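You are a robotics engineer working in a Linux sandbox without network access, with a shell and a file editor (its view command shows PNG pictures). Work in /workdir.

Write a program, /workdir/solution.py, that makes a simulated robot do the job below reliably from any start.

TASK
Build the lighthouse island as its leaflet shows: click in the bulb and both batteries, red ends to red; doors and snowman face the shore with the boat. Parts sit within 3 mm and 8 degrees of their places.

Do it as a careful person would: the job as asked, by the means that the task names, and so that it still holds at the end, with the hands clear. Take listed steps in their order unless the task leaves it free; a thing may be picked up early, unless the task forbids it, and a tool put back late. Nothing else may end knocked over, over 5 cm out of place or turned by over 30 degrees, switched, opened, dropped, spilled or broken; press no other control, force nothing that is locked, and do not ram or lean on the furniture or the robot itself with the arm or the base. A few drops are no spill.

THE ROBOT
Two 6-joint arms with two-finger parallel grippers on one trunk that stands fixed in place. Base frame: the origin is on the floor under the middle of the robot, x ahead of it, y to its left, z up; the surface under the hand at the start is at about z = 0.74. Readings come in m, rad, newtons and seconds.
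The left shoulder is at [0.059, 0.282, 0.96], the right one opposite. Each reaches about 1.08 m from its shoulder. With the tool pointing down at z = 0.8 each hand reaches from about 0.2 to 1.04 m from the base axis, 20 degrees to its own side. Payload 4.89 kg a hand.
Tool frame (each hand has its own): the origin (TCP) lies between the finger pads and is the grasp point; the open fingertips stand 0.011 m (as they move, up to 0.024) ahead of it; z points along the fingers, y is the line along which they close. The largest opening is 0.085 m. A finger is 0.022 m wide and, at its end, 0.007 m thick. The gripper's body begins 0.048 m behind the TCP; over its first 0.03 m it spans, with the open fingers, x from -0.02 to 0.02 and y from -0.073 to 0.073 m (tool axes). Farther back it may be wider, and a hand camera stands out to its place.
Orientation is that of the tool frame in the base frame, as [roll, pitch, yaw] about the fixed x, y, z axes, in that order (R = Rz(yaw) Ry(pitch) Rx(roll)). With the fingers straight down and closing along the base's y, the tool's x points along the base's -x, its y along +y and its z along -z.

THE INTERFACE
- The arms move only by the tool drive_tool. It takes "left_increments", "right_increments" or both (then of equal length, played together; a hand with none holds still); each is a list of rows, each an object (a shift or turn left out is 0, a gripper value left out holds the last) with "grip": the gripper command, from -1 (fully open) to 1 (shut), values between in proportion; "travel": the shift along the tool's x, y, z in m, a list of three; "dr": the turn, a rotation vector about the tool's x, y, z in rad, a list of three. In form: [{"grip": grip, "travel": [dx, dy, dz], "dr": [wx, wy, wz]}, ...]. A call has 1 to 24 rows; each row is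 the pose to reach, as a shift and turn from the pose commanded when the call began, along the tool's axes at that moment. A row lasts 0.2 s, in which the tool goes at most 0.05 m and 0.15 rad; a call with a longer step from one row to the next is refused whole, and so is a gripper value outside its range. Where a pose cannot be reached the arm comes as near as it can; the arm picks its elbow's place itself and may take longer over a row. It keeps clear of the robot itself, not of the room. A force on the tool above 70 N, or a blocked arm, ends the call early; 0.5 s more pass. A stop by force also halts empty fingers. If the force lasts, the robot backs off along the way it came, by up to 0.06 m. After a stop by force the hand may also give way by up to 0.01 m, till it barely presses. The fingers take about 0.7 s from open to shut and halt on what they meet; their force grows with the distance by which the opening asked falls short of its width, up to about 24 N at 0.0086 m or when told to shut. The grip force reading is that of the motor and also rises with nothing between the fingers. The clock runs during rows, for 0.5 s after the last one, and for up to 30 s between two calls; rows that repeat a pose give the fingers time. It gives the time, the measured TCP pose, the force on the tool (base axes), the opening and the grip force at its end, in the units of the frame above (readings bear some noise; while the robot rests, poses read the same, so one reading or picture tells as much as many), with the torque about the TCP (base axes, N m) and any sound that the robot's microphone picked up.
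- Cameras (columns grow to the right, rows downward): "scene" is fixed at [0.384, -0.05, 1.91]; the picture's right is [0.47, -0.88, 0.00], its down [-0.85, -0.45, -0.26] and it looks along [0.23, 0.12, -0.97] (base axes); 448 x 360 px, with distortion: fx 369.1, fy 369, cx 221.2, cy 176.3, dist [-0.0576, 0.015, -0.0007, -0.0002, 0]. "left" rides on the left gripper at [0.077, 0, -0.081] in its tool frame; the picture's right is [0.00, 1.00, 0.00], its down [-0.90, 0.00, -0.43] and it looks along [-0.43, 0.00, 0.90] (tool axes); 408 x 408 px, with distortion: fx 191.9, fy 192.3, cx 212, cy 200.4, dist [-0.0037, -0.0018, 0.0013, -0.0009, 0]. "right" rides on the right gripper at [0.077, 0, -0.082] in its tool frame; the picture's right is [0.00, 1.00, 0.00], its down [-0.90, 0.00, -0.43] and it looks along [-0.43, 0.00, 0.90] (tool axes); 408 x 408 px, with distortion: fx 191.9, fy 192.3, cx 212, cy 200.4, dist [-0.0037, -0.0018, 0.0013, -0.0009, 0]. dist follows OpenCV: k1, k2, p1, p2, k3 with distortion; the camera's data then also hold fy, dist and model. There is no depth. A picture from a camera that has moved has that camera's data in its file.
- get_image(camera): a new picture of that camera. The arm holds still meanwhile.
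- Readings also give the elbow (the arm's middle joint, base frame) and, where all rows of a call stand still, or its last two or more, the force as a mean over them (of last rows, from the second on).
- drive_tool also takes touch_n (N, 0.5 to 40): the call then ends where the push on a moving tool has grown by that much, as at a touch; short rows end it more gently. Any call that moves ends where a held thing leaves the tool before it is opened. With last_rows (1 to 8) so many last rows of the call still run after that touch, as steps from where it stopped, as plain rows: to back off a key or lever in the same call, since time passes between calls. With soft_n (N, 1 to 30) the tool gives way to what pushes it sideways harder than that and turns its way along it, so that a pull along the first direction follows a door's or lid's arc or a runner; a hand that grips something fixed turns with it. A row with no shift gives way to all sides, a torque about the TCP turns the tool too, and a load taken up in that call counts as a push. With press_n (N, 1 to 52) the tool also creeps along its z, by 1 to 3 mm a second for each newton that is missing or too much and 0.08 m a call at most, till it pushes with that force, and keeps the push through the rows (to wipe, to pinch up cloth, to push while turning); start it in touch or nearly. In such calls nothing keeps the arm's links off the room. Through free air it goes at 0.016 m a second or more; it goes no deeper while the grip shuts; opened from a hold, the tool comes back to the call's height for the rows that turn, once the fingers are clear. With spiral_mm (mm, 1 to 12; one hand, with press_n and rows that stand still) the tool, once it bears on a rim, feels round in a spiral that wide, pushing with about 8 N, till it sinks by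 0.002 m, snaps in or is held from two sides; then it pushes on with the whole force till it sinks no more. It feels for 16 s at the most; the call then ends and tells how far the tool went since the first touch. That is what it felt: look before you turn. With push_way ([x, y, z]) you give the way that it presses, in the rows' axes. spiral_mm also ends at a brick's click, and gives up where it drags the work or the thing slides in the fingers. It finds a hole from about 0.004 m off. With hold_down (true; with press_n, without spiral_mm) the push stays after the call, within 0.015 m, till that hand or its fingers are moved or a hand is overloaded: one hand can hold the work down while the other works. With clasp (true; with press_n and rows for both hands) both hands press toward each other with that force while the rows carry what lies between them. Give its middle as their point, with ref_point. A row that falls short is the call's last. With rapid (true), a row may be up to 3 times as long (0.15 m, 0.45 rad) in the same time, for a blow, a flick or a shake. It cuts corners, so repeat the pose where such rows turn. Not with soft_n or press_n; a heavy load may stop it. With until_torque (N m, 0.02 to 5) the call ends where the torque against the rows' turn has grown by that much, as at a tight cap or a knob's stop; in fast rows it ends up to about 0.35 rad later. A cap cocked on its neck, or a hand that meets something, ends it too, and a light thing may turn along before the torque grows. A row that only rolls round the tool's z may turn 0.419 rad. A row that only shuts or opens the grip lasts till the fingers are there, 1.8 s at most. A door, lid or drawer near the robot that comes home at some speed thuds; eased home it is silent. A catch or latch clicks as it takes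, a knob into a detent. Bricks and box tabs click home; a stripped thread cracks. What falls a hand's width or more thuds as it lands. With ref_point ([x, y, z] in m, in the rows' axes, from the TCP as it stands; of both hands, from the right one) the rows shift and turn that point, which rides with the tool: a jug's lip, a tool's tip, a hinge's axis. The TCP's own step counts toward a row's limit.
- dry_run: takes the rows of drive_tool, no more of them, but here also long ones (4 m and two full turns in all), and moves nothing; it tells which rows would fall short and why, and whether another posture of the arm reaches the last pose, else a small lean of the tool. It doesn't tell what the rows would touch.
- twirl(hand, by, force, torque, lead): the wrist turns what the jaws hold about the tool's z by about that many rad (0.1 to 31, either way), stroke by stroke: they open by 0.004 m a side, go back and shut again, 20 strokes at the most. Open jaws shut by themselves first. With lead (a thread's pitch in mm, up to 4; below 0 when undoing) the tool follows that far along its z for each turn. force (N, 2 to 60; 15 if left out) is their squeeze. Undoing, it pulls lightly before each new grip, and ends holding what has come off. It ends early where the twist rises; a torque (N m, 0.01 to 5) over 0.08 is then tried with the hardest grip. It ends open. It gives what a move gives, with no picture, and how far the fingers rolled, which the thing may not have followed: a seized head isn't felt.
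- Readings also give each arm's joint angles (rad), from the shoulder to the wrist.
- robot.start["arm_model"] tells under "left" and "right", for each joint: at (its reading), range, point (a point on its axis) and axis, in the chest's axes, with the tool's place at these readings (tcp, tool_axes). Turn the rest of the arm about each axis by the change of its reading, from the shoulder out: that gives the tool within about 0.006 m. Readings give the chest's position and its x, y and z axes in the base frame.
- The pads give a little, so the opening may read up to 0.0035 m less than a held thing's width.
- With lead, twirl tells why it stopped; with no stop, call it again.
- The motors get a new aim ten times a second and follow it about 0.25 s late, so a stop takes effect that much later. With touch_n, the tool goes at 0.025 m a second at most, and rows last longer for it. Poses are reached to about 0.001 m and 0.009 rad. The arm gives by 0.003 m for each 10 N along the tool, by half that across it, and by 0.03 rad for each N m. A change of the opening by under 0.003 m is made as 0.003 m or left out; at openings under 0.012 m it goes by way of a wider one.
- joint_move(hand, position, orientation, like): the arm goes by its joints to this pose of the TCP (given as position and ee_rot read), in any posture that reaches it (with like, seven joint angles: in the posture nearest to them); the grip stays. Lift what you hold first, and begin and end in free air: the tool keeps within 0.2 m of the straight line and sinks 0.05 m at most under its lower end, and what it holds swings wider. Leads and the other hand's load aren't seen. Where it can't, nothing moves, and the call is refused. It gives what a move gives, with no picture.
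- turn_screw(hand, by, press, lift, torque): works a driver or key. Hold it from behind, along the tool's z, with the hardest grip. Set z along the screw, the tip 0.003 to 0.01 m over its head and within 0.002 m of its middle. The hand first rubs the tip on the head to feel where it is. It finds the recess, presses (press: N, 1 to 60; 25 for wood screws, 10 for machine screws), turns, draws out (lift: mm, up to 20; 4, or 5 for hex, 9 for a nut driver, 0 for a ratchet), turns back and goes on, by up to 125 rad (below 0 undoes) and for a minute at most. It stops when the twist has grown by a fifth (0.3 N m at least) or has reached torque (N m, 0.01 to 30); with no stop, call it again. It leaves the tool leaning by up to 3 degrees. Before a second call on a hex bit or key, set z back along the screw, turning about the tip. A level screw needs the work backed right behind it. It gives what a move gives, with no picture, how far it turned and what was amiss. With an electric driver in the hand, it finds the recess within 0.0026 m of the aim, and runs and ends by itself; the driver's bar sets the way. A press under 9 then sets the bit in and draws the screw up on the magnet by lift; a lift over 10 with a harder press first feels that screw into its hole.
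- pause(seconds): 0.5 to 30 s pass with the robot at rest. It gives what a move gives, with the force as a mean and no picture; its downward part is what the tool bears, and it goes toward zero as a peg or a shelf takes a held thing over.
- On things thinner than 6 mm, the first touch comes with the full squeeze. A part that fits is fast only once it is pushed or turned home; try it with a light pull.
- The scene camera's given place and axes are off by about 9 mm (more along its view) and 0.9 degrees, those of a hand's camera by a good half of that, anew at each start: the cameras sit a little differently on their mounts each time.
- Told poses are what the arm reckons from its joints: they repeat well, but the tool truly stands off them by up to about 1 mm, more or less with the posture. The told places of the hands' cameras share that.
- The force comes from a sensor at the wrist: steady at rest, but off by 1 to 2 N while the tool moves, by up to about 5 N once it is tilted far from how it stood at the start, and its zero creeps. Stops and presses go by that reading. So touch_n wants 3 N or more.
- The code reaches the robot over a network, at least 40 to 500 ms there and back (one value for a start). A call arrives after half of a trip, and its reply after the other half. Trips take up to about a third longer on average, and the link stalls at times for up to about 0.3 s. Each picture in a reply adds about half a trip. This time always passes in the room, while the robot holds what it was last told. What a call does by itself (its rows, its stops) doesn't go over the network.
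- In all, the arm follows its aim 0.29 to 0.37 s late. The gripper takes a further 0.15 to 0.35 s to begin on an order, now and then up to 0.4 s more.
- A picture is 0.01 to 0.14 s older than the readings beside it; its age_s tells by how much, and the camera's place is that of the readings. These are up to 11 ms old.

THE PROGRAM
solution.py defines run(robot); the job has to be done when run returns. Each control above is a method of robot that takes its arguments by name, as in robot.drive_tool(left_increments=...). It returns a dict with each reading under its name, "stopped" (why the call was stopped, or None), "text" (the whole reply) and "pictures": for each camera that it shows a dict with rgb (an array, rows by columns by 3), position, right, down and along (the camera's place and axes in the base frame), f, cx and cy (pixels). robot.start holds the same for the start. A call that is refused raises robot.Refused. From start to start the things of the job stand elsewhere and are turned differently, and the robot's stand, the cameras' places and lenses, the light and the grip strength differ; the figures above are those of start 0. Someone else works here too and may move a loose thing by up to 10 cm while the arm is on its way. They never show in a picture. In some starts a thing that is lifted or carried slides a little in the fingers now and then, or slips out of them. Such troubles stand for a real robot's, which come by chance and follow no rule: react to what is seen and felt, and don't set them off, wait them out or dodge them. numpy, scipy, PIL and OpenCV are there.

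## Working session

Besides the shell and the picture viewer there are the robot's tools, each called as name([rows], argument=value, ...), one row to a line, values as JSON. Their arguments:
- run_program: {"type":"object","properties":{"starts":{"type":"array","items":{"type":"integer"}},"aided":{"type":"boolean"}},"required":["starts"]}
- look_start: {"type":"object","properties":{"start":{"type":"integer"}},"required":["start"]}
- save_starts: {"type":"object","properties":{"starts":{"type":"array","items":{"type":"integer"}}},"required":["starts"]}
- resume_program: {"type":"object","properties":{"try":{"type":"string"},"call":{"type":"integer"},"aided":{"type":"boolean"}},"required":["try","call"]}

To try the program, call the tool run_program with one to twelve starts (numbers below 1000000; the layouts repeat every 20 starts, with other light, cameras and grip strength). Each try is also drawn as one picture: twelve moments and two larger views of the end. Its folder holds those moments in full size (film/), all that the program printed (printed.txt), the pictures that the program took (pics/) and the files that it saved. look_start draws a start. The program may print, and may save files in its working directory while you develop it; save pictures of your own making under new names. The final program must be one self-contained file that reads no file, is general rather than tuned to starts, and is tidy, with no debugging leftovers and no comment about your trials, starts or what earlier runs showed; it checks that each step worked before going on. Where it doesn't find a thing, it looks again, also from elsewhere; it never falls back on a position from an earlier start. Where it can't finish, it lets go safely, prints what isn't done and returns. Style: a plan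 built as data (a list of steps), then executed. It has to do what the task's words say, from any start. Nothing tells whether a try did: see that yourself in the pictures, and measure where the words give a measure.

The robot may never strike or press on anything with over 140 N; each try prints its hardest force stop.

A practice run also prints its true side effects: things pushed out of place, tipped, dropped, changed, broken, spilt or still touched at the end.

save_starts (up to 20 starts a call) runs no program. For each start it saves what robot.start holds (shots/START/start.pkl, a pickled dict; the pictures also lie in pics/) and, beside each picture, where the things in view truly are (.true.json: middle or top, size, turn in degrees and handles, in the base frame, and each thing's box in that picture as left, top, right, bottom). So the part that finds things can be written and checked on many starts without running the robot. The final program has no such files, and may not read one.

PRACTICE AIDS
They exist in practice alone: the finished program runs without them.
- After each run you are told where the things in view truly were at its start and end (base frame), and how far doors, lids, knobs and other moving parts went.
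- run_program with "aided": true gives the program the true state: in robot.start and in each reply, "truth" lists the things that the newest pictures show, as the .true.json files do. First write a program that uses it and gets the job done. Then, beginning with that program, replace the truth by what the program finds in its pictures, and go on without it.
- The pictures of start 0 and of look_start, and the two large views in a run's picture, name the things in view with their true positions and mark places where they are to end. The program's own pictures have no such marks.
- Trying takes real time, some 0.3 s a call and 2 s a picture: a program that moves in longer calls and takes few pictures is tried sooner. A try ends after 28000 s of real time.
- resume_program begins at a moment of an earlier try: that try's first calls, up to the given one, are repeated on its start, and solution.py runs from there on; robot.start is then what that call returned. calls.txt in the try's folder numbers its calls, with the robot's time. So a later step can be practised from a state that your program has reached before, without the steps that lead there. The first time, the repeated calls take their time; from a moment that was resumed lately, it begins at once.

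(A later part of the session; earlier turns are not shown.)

```bash
cd /workdir && sed -n 520,1130p final.py
```

```text
    "table": ((-0.1, 0.0, 0.0), (0.4, 0.035, 0.03)),
    "glass": ((0.1, 0.0, -0.02), (0.3, 0.04, 0.03)),
    "white": ((0.2, 0.15, -0.09), (0.3, 0.045, 0.035)),
    "dark": ((-0.8, 0.14, -0.07), (0.35, 0.05, 0.04)),
    "sand": ((-0.15, 0.26, -0.33), (0.3, 0.05, 0.06)),
    "brown": ((-0.62, 0.4, -0.37), (0.3, 0.055, 0.09)),
    "red": ((-0.5, 0.85, -0.08), (0.45, 0.25, 0.08)),
    "green": ((-0.65, -0.35, -0.33), (0.4, 0.13, 0.1)),
    "yellow": ((-0.25, 0.33, -0.78), (0.3, 0.07, 0.2)),
    "mint": ((-0.1, -0.11, -0.08), (0.4, 0.045, 0.03)),
    "navy": ((-0.8, 0.05, 0.05), (0.3, 0.08, 0.06)),
    "blue": ((-0.75, -0.22, 0.08), (0.3, 0.08, 0.04)),
}
CHANNEL = {name: k for k, name in enumerate(COLOURS)}
Outline = namedtuple("Outline", "points pixels normals weight telling shade")


class View:
    """One picture of a hand camera, with the camera's true place."""

    def __init__(self, picture, mount, opening, tint=None):
        self.rgb = picture["rgb"].astype(np.float32)
        self.size = np.array(self.rgb.shape[1::-1])
        self.focal = np.array([picture["f"], picture.get("fy", picture["f"])])
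        self.centre = np.array([picture["cx"], picture["cy"]])
        self.distortion = np.array(picture.get("dist", np.zeros(5)), float)
        axes = np.array([picture["right"], picture["down"], picture["along"]]).T
        self.told = frame(picture["position"], Rotation.from_matrix(axes).as_matrix())
        self.tool = self.told @ inverse(LENS)
        self.opening = opening
        self.mount(mount)
        self.tint = self.table_tint() if tint is None else tint

    def mount(self, offset):
        self.pose = self.told @ offset
        self.eye = self.pose[:3, 3]
        gripper = gripper_mesh(round(self.opening / MM))
        self.free = np.pad(np.ones(self.size[::-1] - 6, bool), 3)
        self.ignore(gripper, self.tool, gripper.colours)

    def ignore(self, mesh, pose, colours):
        """Leaves out the pixels on those faces of the mesh that have one of the colours."""
        covered = np.zeros(self.free.shape, np.uint8)
        for face in self.pixels(apply(pose, mesh.points))[mesh.faces[np.isin(mesh.colours, colours)]]:
            cv2.fillConvexPoly(covered, np.round(face).astype(np.int32), 1)
        self.free &= cv2.dilate(covered, np.ones((5, 5))) == 0

    def table_tint(self):
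        ground = np.mgrid[-0.2:0.2:0.005, -0.2:0.2:0.005, 0:1].reshape(3, -1).T + (*self.eye[:2], TABLE)
        logs = np.log(self.rgb[self.cells(self.pixels(ground[self.sees(ground)]))] + 8)
        return np.median(logs[logs[:, 2] - logs[:, 0] > 0.5 * np.percentile(logs[:, 2] - logs[:, 0], 90)], axis=0)

    @cached_property
    def tones(self):
        logs = np.log(cv2.GaussianBlur(self.rgb, (3, 3), 0.6) + 8) - self.tint
        return np.dstack([logs.mean(2), logs[..., 0] - logs[..., 1], logs[..., 2] - logs[..., 1]])

    @cached_property
    def shares(self):
        """For each pixel, how much it is of each colour."""
        like = np.dstack([np.exp(-0.5 * (((self.tones - middle) / spread) ** 2).sum(2))
                          for middle, spread in np.float32([*COLOURS.values()])])
        return like / (like[..., CHANNEL["glass"] + 1:].sum(2) + like[..., :2].max(2) + 0.01)[..., None]

    @cached_property
    def plain(self):
        """Which pixels have the table's hue."""
        return np.abs(self.tones[..., 1:]).max(2) < 0.09

    @cached_property
    def lines(self):
        """Thin bright (up to 1) and dark (down to -1) lines on glass: over the table, and over the sand."""
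        light, hue, sand = self.tones[..., 0].astype(np.float32), self.tones[..., 1:], np.array(COLOURS["sand"][0][1:])
        sandy = np.clip(hue @ sand / (sand @ sand), 0, 0.5)[..., None] * sand
        pale = (abs(hue - sandy).max(2) < 0.07) & (light > -0.5)
        lines = np.clip((light - cv2.GaussianBlur(light, (0, 0), 1.8)) / 0.025, -1, 1)
        return (lines * cv2.erode((self.plain & self.free).astype(np.uint8), np.ones((3, 3))),
                lines * self.free * np.minimum(2 * cv2.blur(pale.astype(np.float32), (5, 5)), 1))

    def ridges(self, height):
        """The lines on glass that lies so high."""
        return self.lines[int(height > RAISED)]

    @cached_property
    def slopes(self):
        """The products of the colours' slopes across and down, evened out between faint and strong edges."""
        soft = cv2.GaussianBlur(self.rgb, (0, 0), 0.8)
        across, down = (cv2.Sobel(soft, cv2.CV_32F, *order) / 8 for order in ((1, 0), (0, 1)))
        products = np.dstack([(across * across).mean(2), 2 * (across * down).mean(2), (down * down).mean(2)])
        return products / (cv2.dilate(products[..., 0] + products[..., 2], np.ones((5, 5))) + 4)[..., None]

    def pixels(self, points):
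        q = (points - self.eye) @ self.pose[:3, :3]
        x, y = (np.clip(q[..., k] / np.maximum(q[..., 2], MM), -2.5, 2.5) for k in (0, 1))
        k1, k2, p1, p2, k3 = self.distortion
        r = x * x + y * y
        gain = 1 + r * (k1 + r * (k2 + r * k3))
        return np.stack([x * gain + 2 * p1 * x * y + p2 * (r + 2 * x * x),
                         y * gain + 2 * p2 * x * y + p1 * (r + 2 * y * y)], -1) * self.focal + self.centre

    def rays(self, pixels):
        flat = (np.asarray(pixels, float) - self.centre) / self.focal
        true = cv2.undistortPoints(flat.reshape(-1, 1, 2), np.eye(3), self.distortion)[:, 0]
        return unit(np.c_[true, np.ones(len(true))] @ self.pose[:3, :3].T)

    def on_level(self, pixels, z):
        rays = self.rays(pixels)
        return self.eye + rays * (z - self.eye[2]) / np.minimum(rays[:, 2:], -0.01)

    def cells(self, pixels):
        u, v = np.moveaxis(np.clip(np.round(pixels), 0, self.size - 1).astype(int), -1, 0)
        return v, u

    def sample(self, pixels):
        pixels = pixels.astype(np.float32)
        return cv2.remap(self.rgb, pixels[..., 0], pixels[..., 1], cv2.INTER_CUBIC, borderMode=cv2.BORDER_REPLICATE)

    def sees(self, points, covers=()):
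        seen = self.free[self.cells(self.pixels(points))]
        for mesh, pose in covers:
            seen[seen] = ~mesh.hides(pose, self.eye, points[seen])
        return seen

    def outline(self, mesh, pose, covers=(), spacing=2.5):
        """Points on what shows of the mesh's edges or hoops."""
        if len(mesh.hoops):
            points, shade = mesh.hoops[:, :3], mesh.hoops[:, 3]
            way = self.pixels(apply(pose, points + 0.01 * np.cross(UP, points))) - self.pixels(apply(pose, points))
            weight = telling = np.ones(len(points))
        else:
            first, second = mesh.facing(apply(inverse(pose), self.eye))[mesh.sides.T]
            shown = np.flatnonzero((first != second) | (mesh.sharp & first))
            start, end = self.pixels(apply(pose, mesh.points))[mesh.edges[shown].T]
            length = np.linalg.norm(end - start, axis=1)
            count = np.where(length < 0.5, 0, np.maximum(1, np.round(length / spacing))).astype(int)
            edge = np.repeat(np.arange(len(shown)), count)
            share = ((np.arange(len(edge)) - (np.cumsum(count) - count)[edge] + 0.5) / count[edge])[:, None]
            a, b = mesh.points[mesh.edges[shown[edge]].T]
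            points, way, shade = a + share * (b - a), (end - start)[edge], np.zeros(len(edge))
            weight = length[edge] / count[edge] / spacing
            telling = np.where((first != second)[shown[edge]] & self.rim(mesh, pose, points, way), 1, 0.3)
        seen = self.sees(apply(pose, points), [(mesh, pose), *covers])
        return Outline(points[seen], self.pixels(apply(pose, points[seen])), unit(way)[seen, ::-1] * (1, -1),
                       weight[seen], telling[seen], shade[seen])

    def rim(self, mesh, pose, points, ways):
        """Which points of an outline have the background on one side."""
        if not len(points):
            return np.zeros(0, bool)
        beside = self.pixels(apply(pose, points)) + np.array([1, -1])[:, None, None] * unit(ways)[:, ::-1] * (1, -1)
        depths = mesh.cast(apply(inverse(pose), self.eye), self.rays(beside.reshape(-1, 2)) @ pose[:3, :3])[0]
        return np.isinf(depths).reshape(2, -1).any(0)

    def snap(self, outline, reach):
        """The offset to the likeliest edge or line along each normal, and its contrast."""
        steps = np.arange(-reach - 2, reach + 2.01, 0.5)
        line = outline.pixels[:, None] + steps[:, None] * outline.normals[:, None]
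        along = (outline.normals[:, ::-1] * (1, -1))[:, None]
        profile = sum(self.sample(line + k * along) for k in (-1, 0, 1)) / 3
        slope = np.linalg.norm(profile[:, 4:-2] - profile[:, 2:-4], axis=2) / np.sqrt(3)
        ridge = (2 * profile[:, 3:-3] - profile[:, 6:] - profile[:, :-6]).mean(2)
        signal = np.where(outline.shade[:, None], np.maximum(ridge * outline.shade[:, None], 0), slope)
        before, here, after, steps = signal[:, :-2], signal[:, 1:-1], signal[:, 2:], steps[4:-4]
        merit = np.where((here >= before) & (here > after), np.sqrt(here) * np.exp(-1.4 * (steps / reach) ** 2), 0)
        best = np.arange(len(line)), merit.argmax(1)
        bend = np.minimum(before[best] - 2 * here[best] + after[best], -1e-6)
        found = merit[best] > 0
        return found * (steps[best[1]] + 0.25 * (before[best] - after[best]) / bend), found * here[best]

    def agreement(self, outline):
        if not len(outline.points):
            return 0.0
        offset, contrast = self.snap(outline, 2.5)
        weight = outline.weight * outline.telling
        return weight @ (np.exp(-(offset / 0.9) ** 2) * np.clip((contrast - 1.5) / 4, 0, 1)) / (weight.sum() + 2)

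    def traced(self, mesh, pose):
        """The outline moved onto the picture's edges; a thing that keeps its place in the hand keeps them."""
        outline = self.outline(mesh, pose)
        if not len(outline.points):
            return outline
        offset, contrast = self.snap(outline, 2.5)
        return outline._replace(pixels=outline.pixels + offset[:, None] * outline.normals,
                                weight=outline.weight * np.clip((contrast - 1.5) / 4, 0, 1))


def fit_edges(sights, spread, reaches):
    """Finds the numbers x, each about zero with its spread, that lay meshes on the edges in pictures.

    A sight is (view, mesh, covers, place), where place(x) gives the mesh's pose."""
    spread = np.asarray(spread, float)
    basis = np.diag(spread)[spread > 0]
    x = np.zeros(len(basis))
    for reach in reaches:
        misses, slopes, weights = [], [], []
        for view, mesh, covers, place in sights:
            outline = view.outline(mesh, place(x @ basis), covers)
            if len(outline.points):
                offset, contrast = view.snap(outline, reach)
                nudged = np.array([apply(place(x @ basis + 0.01 * b), outline.points) for b in basis])
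                slopes.append(((view.pixels(nudged) - outline.pixels) * outline.normals).sum(2).T / 0.01)
                misses.append(offset)
                weights.append(outline.weight * np.clip((contrast - 2.5) / 8, 0, 1))
        if not misses:
            break
        miss, slope, weight = np.concatenate(misses), np.concatenate(slopes), np.concatenate(weights)
        step = np.zeros(len(x))
        for scale in (1, 0.5, 0.3, 0.3, 0.3):
            trust = weight / (1 + ((slope @ step - miss) / (scale * reach)) ** 2) ** 2
            step = np.linalg.solve(slope.T @ (slope * trust[:, None]) + np.eye(len(x)), slope.T @ (trust * miss) - x)
        x += step
    return x @ basis


def refine(mesh, pose, views, spread, covers=(), reaches=(4, 3, 2, 1.5), pivot=None):
    """The pose fitted to the pictures; it shifts and turns along the pivot's axes."""
    pivot = frame(pose[:3, 3]) if pivot is None else pivot
    rest = inverse(pivot) @ pose

    def place(x):
        return pivot @ twist(x) @ rest

    return place(fit_edges([(view, mesh, covers, place) for view in views], spread, reaches))


def support(view, mesh, pose, covers=()):
    """How well the mesh's silhouette lies on edges of the picture, from 0 to 1."""
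    return view.agreement(view.outline(mesh, pose, covers))


def firm_support(view, mesh, pose, covers=()):
    """The lesser support of the edges that run along the mesh and across it; a shift either way shows in it."""
    outline = view.outline(mesh, pose, covers)
    along = unit(view.pixels(apply(pose, outline.points + (MM, 0, 0))) - outline.pixels)
    across = abs((along * outline.normals).sum(1)) > 0.5
    return min(view.agreement(outline._replace(weight=outline.weight * chosen)) for chosen in (across, ~across))


def edge_match(view, outline, poses):
    """For each pose, how well the outline's points then lie on edges that run their way."""
    cells = view.cells(view.pixels(outline.points @ poses[:, :3, :3].transpose(0, 2, 1) + poses[:, None, :3, 3]))
    x, y = outline.normals.T
    edge = (view.slopes[cells] * np.c_[x * x, x * y, y * y]).sum(2)
    weight = outline.weight * outline.telling
    return (np.where(outline.shade, view.ridges(TABLE)[cells] * outline.shade, edge) * view.free[cells]) @ weight / (
        weight.sum() + 2)


def locate(view, mesh, pose, pivot, ranges, covers=(), tries=3):
    """The likeliest poses, refined, within ranges of shift and turn along the pivot's axes."""
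    ranges, rest = np.array(ranges, float), inverse(pivot) @ pose
    pitch = max(gap(view.pose, pose) / view.focal[0], ranges[:3].max() / 12)
    size = np.linalg.norm(apply(rest, mesh.points), axis=1).max()
    counts = np.ceil(ranges / np.repeat((pitch, 2 * pitch / size), 3)).astype(int)
    steps = [np.linspace(-r, r, 2 * count + 1) for r, count in zip(ranges, counts)]
    shifts = np.array([frame(shift) for shift in product(*steps[:3])])
    found = []
    for turn in product(*steps[3:]):
        turned = twist((0, 0, 0, *turn)) @ rest
        poses = pivot @ shifts @ turned
        scores = edge_match(view, view.outline(mesh, pivot @ turned, covers, 4), poses)
        found += [(scores[k], poses[k]) for k in np.argsort(-scores)[:20]]
    best = []
    for _, pose in sorted(found, key=lambda f: -f[0]):
        if len(best) < tries and all(abs(untwist(inverse(other) @ pose) * np.repeat((1, size), 3)).max() > 2.5 * pitch
                                     for other in best):
            best.append(pose)
    return [refine(mesh, pose, [view], ranges / 2, covers, (2.5, 2, 1.5), pivot) for pose in best]


# ---------------------------------------------------------------- finding things

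@dataclass(eq=False)
class Thing:
    """Something seen lying at a spot: a frame under it, which is level unless the thing leans on something.

    It is `trusted` once it is known to be what it seems, and `faced` once its front is known."""
    kind: Kind
    rest: Rest
    spot: np.ndarray
    score: float
    trusted: bool = False
    faced: bool = False

    @property
    def askew(self):
        return self.spot[2, 2] < 0.9999

    @property
< truncated lines 290-325 >
...nt8), np.ones((5, 5))).ravel() > 0
        depth[~hit] = np.linalg.norm(apply(pose, mesh.middle) - view.eye)
        hit &= (colour == kind.colour) | (mesh.colours[face] != kind.colour)
        self.view, self.inside = view, hit[near]
        self.points = (view.eye + rays * depth[:, None])[near]
        self.channels = np.array([CHANNEL[c] for c in np.where(hit, mesh.colours[face], colour)[near]], int)

    def match(self, points):
        """About 1 where the points have the colours due and the surroundings have not."""
        rows, columns = self.view.cells(self.view.pixels(points))
        share = self.view.shares[rows, columns, self.channels]
        worth = np.where(self.inside, (share - 0.2) / 0.8, -share) * self.view.free[rows, columns]
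        return worth.sum(-1) / max(self.inside.sum(), 1)


@lru_cache(maxsize=2)
def seeds(view, colour, smallest=0.9):
    """The middles of the picture's patches of a colour, the widest first."""
    patch = (cv2.GaussianBlur(view.shares[..., CHANNEL[colour]], (3, 3), 0) > 0.4) & view.free
    depth = cv2.GaussianBlur(cv2.distanceTransform(patch.astype(np.uint8), cv2.DIST_L2, 5), (3, 3), 0)
    rows, columns = np.nonzero((depth >= cv2.dilate(depth, np.ones((7, 7)))) & (depth > smallest))
    labels, found = cv2.connectedComponents(patch.astype(np.uint8))[1], []
    for cell in sorted(zip(rows, columns), key=lambda c: -depth[c]):
        if all(labels[cell] != labels[other] or np.hypot(*np.subtract(cell, other)) > 2 * depth[other] + 3
               for other in found):
            found.append(cell)
    return [cell[::-1] for cell in found]


def settle(views, kind, rest, spot, span, turn):
    """The spot shifted by up to `span` and turned by up to `turn` till the colours agree best."""
    stencils = [Stencil(view, kind, spot @ rest.pose) for view in views]
    trials = np.array(list(product((0, -1, 1), (0, -1, 1), (0, -1, 1) if turn else (0,))))
    best, step = np.zeros(3), np.array([span, span, turn]) / 2
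    for _ in range(5):
        moves = best + trials * step
        spots = np.array([frame(spot[:3, 3] + (x, y, 0), yaw=yaw_of(spot) + yaw) for x, y, yaw in moves])
        changes = spots @ inverse(spot)
        scores = sum(s.match(s.points @ changes[:, :3, :3].transpose(0, 2, 1) + changes[:, None, :3, 3])
                     for s in stencils) / len(stencils)
        best, step = moves[scores.argmax()], step * 0.55
    return scores.max(), spots[scores.argmax()]


def hoop_match(view, mesh, pose, shifts):
    """For each shift of the pose, how well the mesh's hoops then lie on lines of their shade."""
    def match(some):
        return (ridges[view.cells(view.pixels(points + some[:, None]))] * mesh.hoops[:, 3]).mean(1)

    points = apply(pose, mesh.hoops[:, :3])
    ridges = view.ridges(points[:, 2].min() + shifts[:, 2].min())
    return in_batches(match, shifts, 300)


def rate(view, kind, pose, covers=()):
    """How surely the picture shows the kind in this pose, from 0 to 1."""
    if len(kind.mesh.hoops):
        looks = 2.5 * hoop_match(view, kind.mesh, pose, np.zeros((1, 3)))[0]
    else:
        stencil = Stencil(view, kind, pose)
        looks = max(stencil.match(stencil.points), 0.25)
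    return np.sqrt(np.clip(looks, 0, 1)) * support(view, kind.mesh, pose, covers)


def sharpen(views, thing, covers=(), reaches=(4, 3, 2, 1.5), tilt=0.0):
    """The thing fitted to the edges in the pictures, and rated by the best two; it may rise and tip if given a tilt."""
    kind, rest = thing.kind, thing.rest
    spread = (0.01, 0.01, 0.03 * tilt, tilt, tilt, 0.3 * bool(rest.turns))
    pose = refine(kind.mesh, thing.pose, views, spread, covers, reaches, thing.spot)
    score = np.mean(sorted(rate(view, kind, pose, covers) for view in views)[-2:])
    return replace(thing, spot=pose @ inverse(rest.pose), score=rest.credit * score)


def search(views, kind, rest, place, span, yaws):
    """The best colour match for a kind near a place."""
    turn = (yaws[1] - yaws[0]) / 2 if len(yaws) > 1 else 0
    return max((settle(views, kind, rest, frame(place, yaw=yaw), span, turn) for yaw in yaws), key=lambda m: m[0])


def yaws_of(rest, step):
    return np.arange(0, 360 / rest.turns - 1, step) * DEG if rest.turns else np.zeros(1)


def guesses(view, kind, rest, level, wanted):
    """Things of the kind that the picture may show at a level; `wanted` picks among places."""
    points = apply(rest.pose, kind.mesh.points)
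    if len(kind.mesh.hoops):
        busy = cv2.blur(np.abs(view.ridges(level)), (15, 15))
        pixels = np.argwhere(busy > 0.1 + np.median(busy[view.free]))[::2, ::-1]
        places = view.on_level(np.r_[pixels, [view.centre]], level + points[:, 2].max() / 2)
        places[:, 2] = level
        places = places[wanted(places)]
        for yaw in yaws_of(rest, 15) if len(places) else ():
            scores = hoop_match(view, kind.mesh, frame(yaw=yaw) @ rest.pose, places)
            if scores.max() > 0.15:
                yield Thing(kind, rest, frame(places[scores.argmax()], yaw=yaw), scores.max())
        return
    colour = kind.colour_at(level)
    height = 0.6 * points[kind.mesh.faces[kind.mesh.colours == colour], 2].max()
    for pixel in seeds(view, colour):
        place = view.on_level([pixel], level + height) - height * UP
        if wanted(place)[0]:
            span = np.linalg.norm(points[:, :2], axis=1).max()
            score, spot = search([view], kind, rest, place[0], span, yaws_of(rest, 45 if rest.turns < 4 else 26))
            if score > 0.25:
                yield Thing(kind, rest, spot, score)


def tumble(things, rated, spread, scales, chance):
    """The best thing that comes of shifting and tipping the best ones at random, less and less."""
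    pivot = frame(apply(things[0].rest.pose, things[0].kind.mesh.middle))
    best = [rated(thing) for thing in things]
    for scale, keep, tries in scales:
        best = sorted(best, key=lambda t: -t.merit)[:keep]
        best += [rated(replace(thing, spot=thing.spot @ pivot @ twist(step) @ inverse(pivot)))
                 for thing in best for step in scale * chance.normal(0, spread, (tries, 6))]
    return max(best, key=lambda t: t.merit)


def find_askew(views, kind, rest, middle, covers):
    """The kind near a point, tipped any way from its rest: first by its colours, if it has any, then by its edges."""
    def by_colours(thing):
        stencils = [Stencil(view, kind, thing.pose, 12) for view in views]
        return replace(thing, score=np.mean([stencil.match(stencil.points) for stencil in stencils]))

    def by_edges(thing):
        return sharpen(views, thing, covers, (7, 5, 3.5, 2.5, 1.5), 0.2)

    chance, pivot = np.random.default_rng(0), frame(apply(rest.pose, kind.mesh.middle))
    things = [Thing(kind, rest, frame(middle, yaw=yaw) @ inverse(pivot), 0) for yaw in yaws_of(rest, 20)]
    if not len(kind.mesh.hoops):
        things = [tumble(things, by_colours, [0.007] * 3 + [0.3] * 3, [(0.85 ** k, 4, 7) for k in range(14)], chance)]
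    return tumble(things, by_edges, [0.001] * 3 + [0.25] * 3, [(1, 1, 8), (1, 2, 3), (0.6, 1, 4)], chance)


def identify(views, sighting, covers):
    """What pictures from several sides show at a sighting: the kind in any rest, lying level or else askew."""
    def near(places):
        return np.linalg.norm((places - sighting.spot[:3, 3])[:, :2], axis=1) < 0.04

    kind = sighting.kind
    for view, (mesh, pose) in product(views, covers):
        view.ignore(mesh, pose, [] if mesh is ISLAND.mesh else kind.mesh.colours)
    heights = TABLE, SAND, max(PLINTH, sighting.spot[2, 3])
    level = [thing for view, rest, height in product(views, kind.rests, heights)
             for thing in sorted(guesses(view, kind, rest, height, near), key=lambda t: -t.score)[:2]]
    fitted = [sharpen(views, thing, covers, (5, 4, 3, 2, 1.5)) for thing in [sighting, *level]]
    best = max(fitted, key=lambda t: t.merit)
    for rest in kind.rests:
        if best.score < 0.6 * best.rest.credit or angle_between(best.spot[:3, 2], UP) > 30 * DEG:
            start = sighting if rest is sighting.rest and best.score < 0.3 else best
            askew = find_askew(views, kind, rest, apply(start.pose, kind.mesh.middle), covers)
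            best = max(best, askew, key=lambda t: t.merit)
    return best


def find_tipped(view, mesh, pose, score, covers):
    """A pose in which the mesh is perched on one side, and its support, if that is clearly more than the score."""
    for turn in np.r_[np.eye(2), -np.eye(2)] * 10 * DEG:
        start = pose @ twist((0, 0, 2 * MM, *turn, 0))
        tipped = refine(mesh, start, [view], (0.002, 0.002, 0.001, 0.1, 0.1, 0), covers)
        if angle_between(tipped[:3, 2], UP) > 6 * DEG and support(view, mesh, tipped, covers) > score + 0.06:
            return tipped, support(view, mesh, tipped, covers)
    return pose, score


def front_scores(view, kind, pose, turns, covers=()):
    """For each turn of the part about its axis: how clearly its front shows, and how squarely it faces the eye."""
    r, z, bearing, beside = np.array(kind.front.marks).T
    angles = turns[:, None, None] + (bearing + np.array([[0], [-1], [1]]) * beside) * DEG
    points = apply(pose, np.stack([r * np.sin(angles), -r * np.cos(angles), z + 0 * angles], -1) * MM)
    pixels = view.pixels(points).reshape(len(turns), -1, 2).astype(np.float32)
    tone = cv2.remap(view.tones[..., kind.front.tone].astype(np.float32), pixels, None, cv2.INTER_LINEAR)
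    tone = tone.reshape(angles.shape)
    clarity = np.clip((tone[:, :1] - tone[:, 1:]) / kind.front.contrast, -1, 1.5).mean((1, 2))
    eye = apply(inverse(pose), view.eye)
    square = np.cos(turns - np.arctan2(eye[0], -eye[1])) * (angle_between(eye, UP) > 22 * DEG)
    return clarity, square * view.sees(points.reshape(-1, 3), covers).reshape(len(turns), -1).all(1)


def find_front(view, kind, pose, covers=()):
    """The turn at which the picture best shows the part's front, how clearly, and which turns are in plain view."""
    clarity, square = front_scores(view, kind, pose, DEGREES, covers)
    clarity = np.where((square > 0.55) & kind.alike, np.maximum(clarity, 0), 0)
    best = DEGREES[clarity.argmax()]
    weight = np.maximum(clarity - clarity.max() / 2, 0) * (abs(wrap(DEGREES - best)) < 20 * DEG)
    turn = wrap(best + weight @ wrap(DEGREES - best) / max(weight.sum(), 1e-9))
    return turn, clarity.max(), square > 0.8


def is_bare(view, place, covers):
    """Whether the picture shows nothing but table round the place. Seen at a low angle, the table may glare."""
    points = np.mgrid[-0.04:0.041:0.005, -0.04:0.041:0.005, 0:1].reshape(3, -1).T + (*place[:2], TABLE)
    cells = view.cells(view.pixels(points[view.sees(points, covers)]))
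    bare = view.plain[cells] | (view.tones[cells][:, 0] > 0) & (angle_between(view.eye - place, UP) > 50 * DEG)
    return len(bare) > 30 and bare.mean() > 0.9


def find_leaflet(views):
    """Where the leaflet's foot and lower corners part its paper from the table: score and pose."""
    def sheet(x, y):
        return x, y, 0.005 + 1.555 * x

    pairs = [(sheet(0.008, y), (-0.016, y, 0)) for y in np.linspace(-0.19, 0.19, 8)]
    pairs += [(sheet(x, 0.202 * s), sheet(x, 0.228 * s)) for x in (0.008, 0.018, 0.028) for s in (1, -1)]
    places = np.mgrid[0.6:1.15:0.008, -0.4:0.4:0.008, 0:1].reshape(3, -1).T + TABLE * UP
    found = []
    for yaw in np.arange(-24, 25, 2) * DEG:
        points = apply(frame(yaw=yaw), pairs) + places[:, None, None]
        scores = 0
        for view in views:
            cells = view.cells(view.pixels(points))
            plain = view.plain[cells]
            scores += (view.free[cells].all(2) & plain[..., 1] & ~plain[..., 0]).mean(1) / len(views)
        found.append((scores.max(), frame(places[scores.argmax()], yaw=yaw)))
    score, pose = max(found, key=lambda f: f[0])
    return score, refine(Mesh([PAPER]), pose, views, (0.008, 0.008, 0, 0, 0, 0.03), reaches=(6, 4, 3, 2))


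def find_island(views, places, yaws):
    """The island in several pictures, searched round the given places."""
    rest = ISLAND.rests[0]
    _, spot = max((search(views, ISLAND, rest, place, 0.14, yaws) for place in places), key=lambda m: m[0])
    return settle(views, ISLAND, rest, spot, 0.02, 6 * DEG)[1]


def calibrate(views, island):
    """How the camera that took these pictures of the island sits on its mount, and the island's pose."""
    def placer(view):
        return lambda x: view.pose @ inverse(view.told @ mount @ twist(x[:6])) @ island @ twist(x[6:])

    def misses(x):
        return np.r_[np.concatenate([(view.pixels(apply(placer(view)(x * spread), marks)) - pixels).ravel()
                                     for view, pixels in zip(views, seen)]), x]

    mount = inverse(views[0].told) @ views[0].pose
    spread = np.array([0.005] * 3 + [0.012] * 3 + [0.01, 0.01, 0, 0, 0, 0.05])
    marks = np.c_[octagon(0.13, 0.07, 0.03), np.full(8, 0.022)]
    seen = []
    for view in views:
        pose = settle([view], ISLAND, ISLAND.rests[0], island, 0.02, 5 * DEG)[1]
        pose = refine(ISLAND.mesh, pose, [view], (0.01, 0.01, 0.01, 0.02, 0.02, 0.05), reaches=(7, 5, 4, 3, 2))
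        seen.append(view.pixels(apply(pose, marks)))
    x = least_squares(misses, np.zeros(12), loss="soft_l1").x * spread
    for reaches in ((3, 2, 1.5, 1.5), ()):
        mount, island = mount @ twist(x[:6]), island @ twist(x[6:])
        for view in views:
            view.mount(mount)
        x = fit_edges([(view, ISLAND.mesh, (), placer(view)) for view in views], spread, reaches)
    return mount, island


# ---------------------------------------------------------------- room to move

SHOULDER, OTHER_ARM = np.array([0.06, 0.42, 0.96]), np.array([0.06, -0.35, 0.98])
UPPER_ARM, FOREARM, SIDESTEP, WRIST, HAND = 0.425, 0.392, 0.134, 0.1, 0.242


def tool_pose(place, yaw, lean=0.0):
    """The tool with its closing line level. At yaw 0 its camera is behind it and it leans ahead."""
    c, s = np.cos(lean), np.sin(lean)
    return frame(place, yaw=yaw) @ frame(axes=[[-c, 0, s], [0, 1, 0], [-s, 0, -c]])


def lean_of(tool):
    return np.arctan2(-tool[..., 2, 0], -tool[..., 2, 2])


def levelled(tool):
    """The tool turned about its pads till its closing line is level."""
    pads = frame((0, 0, 0.018))
    return tool_pose((tool @ pads)[:3, 3], yaw_of(tool), lean_of(tool)) @ inverse(pads)


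def is_level(tool):
    """Whether the fingers point sideways."""
    return abs(lean_of(tool)) > 70 * DEG


def postures(side, tools):
    """For each tool pose: the arm's strain (infinite out of reach), its last joint, and points in its links."""
    mirror = np.array([1, side, 1])
    x, z, place = (tools[:, :3, k] * mirror for k in (0, 2, 3))
    wrist = place - HAND * z - SHOULDER
    flat = np.maximum(np.hypot(wrist[:, 0], wrist[:, 1]), SIDESTEP)
    heading = np.arctan2(wrist[:, 1], wrist[:, 0]) + np.arcsin(SIDESTEP / flat)
    out = np.c_[np.cos(heading), np.sin(heading), 0 * heading]
```

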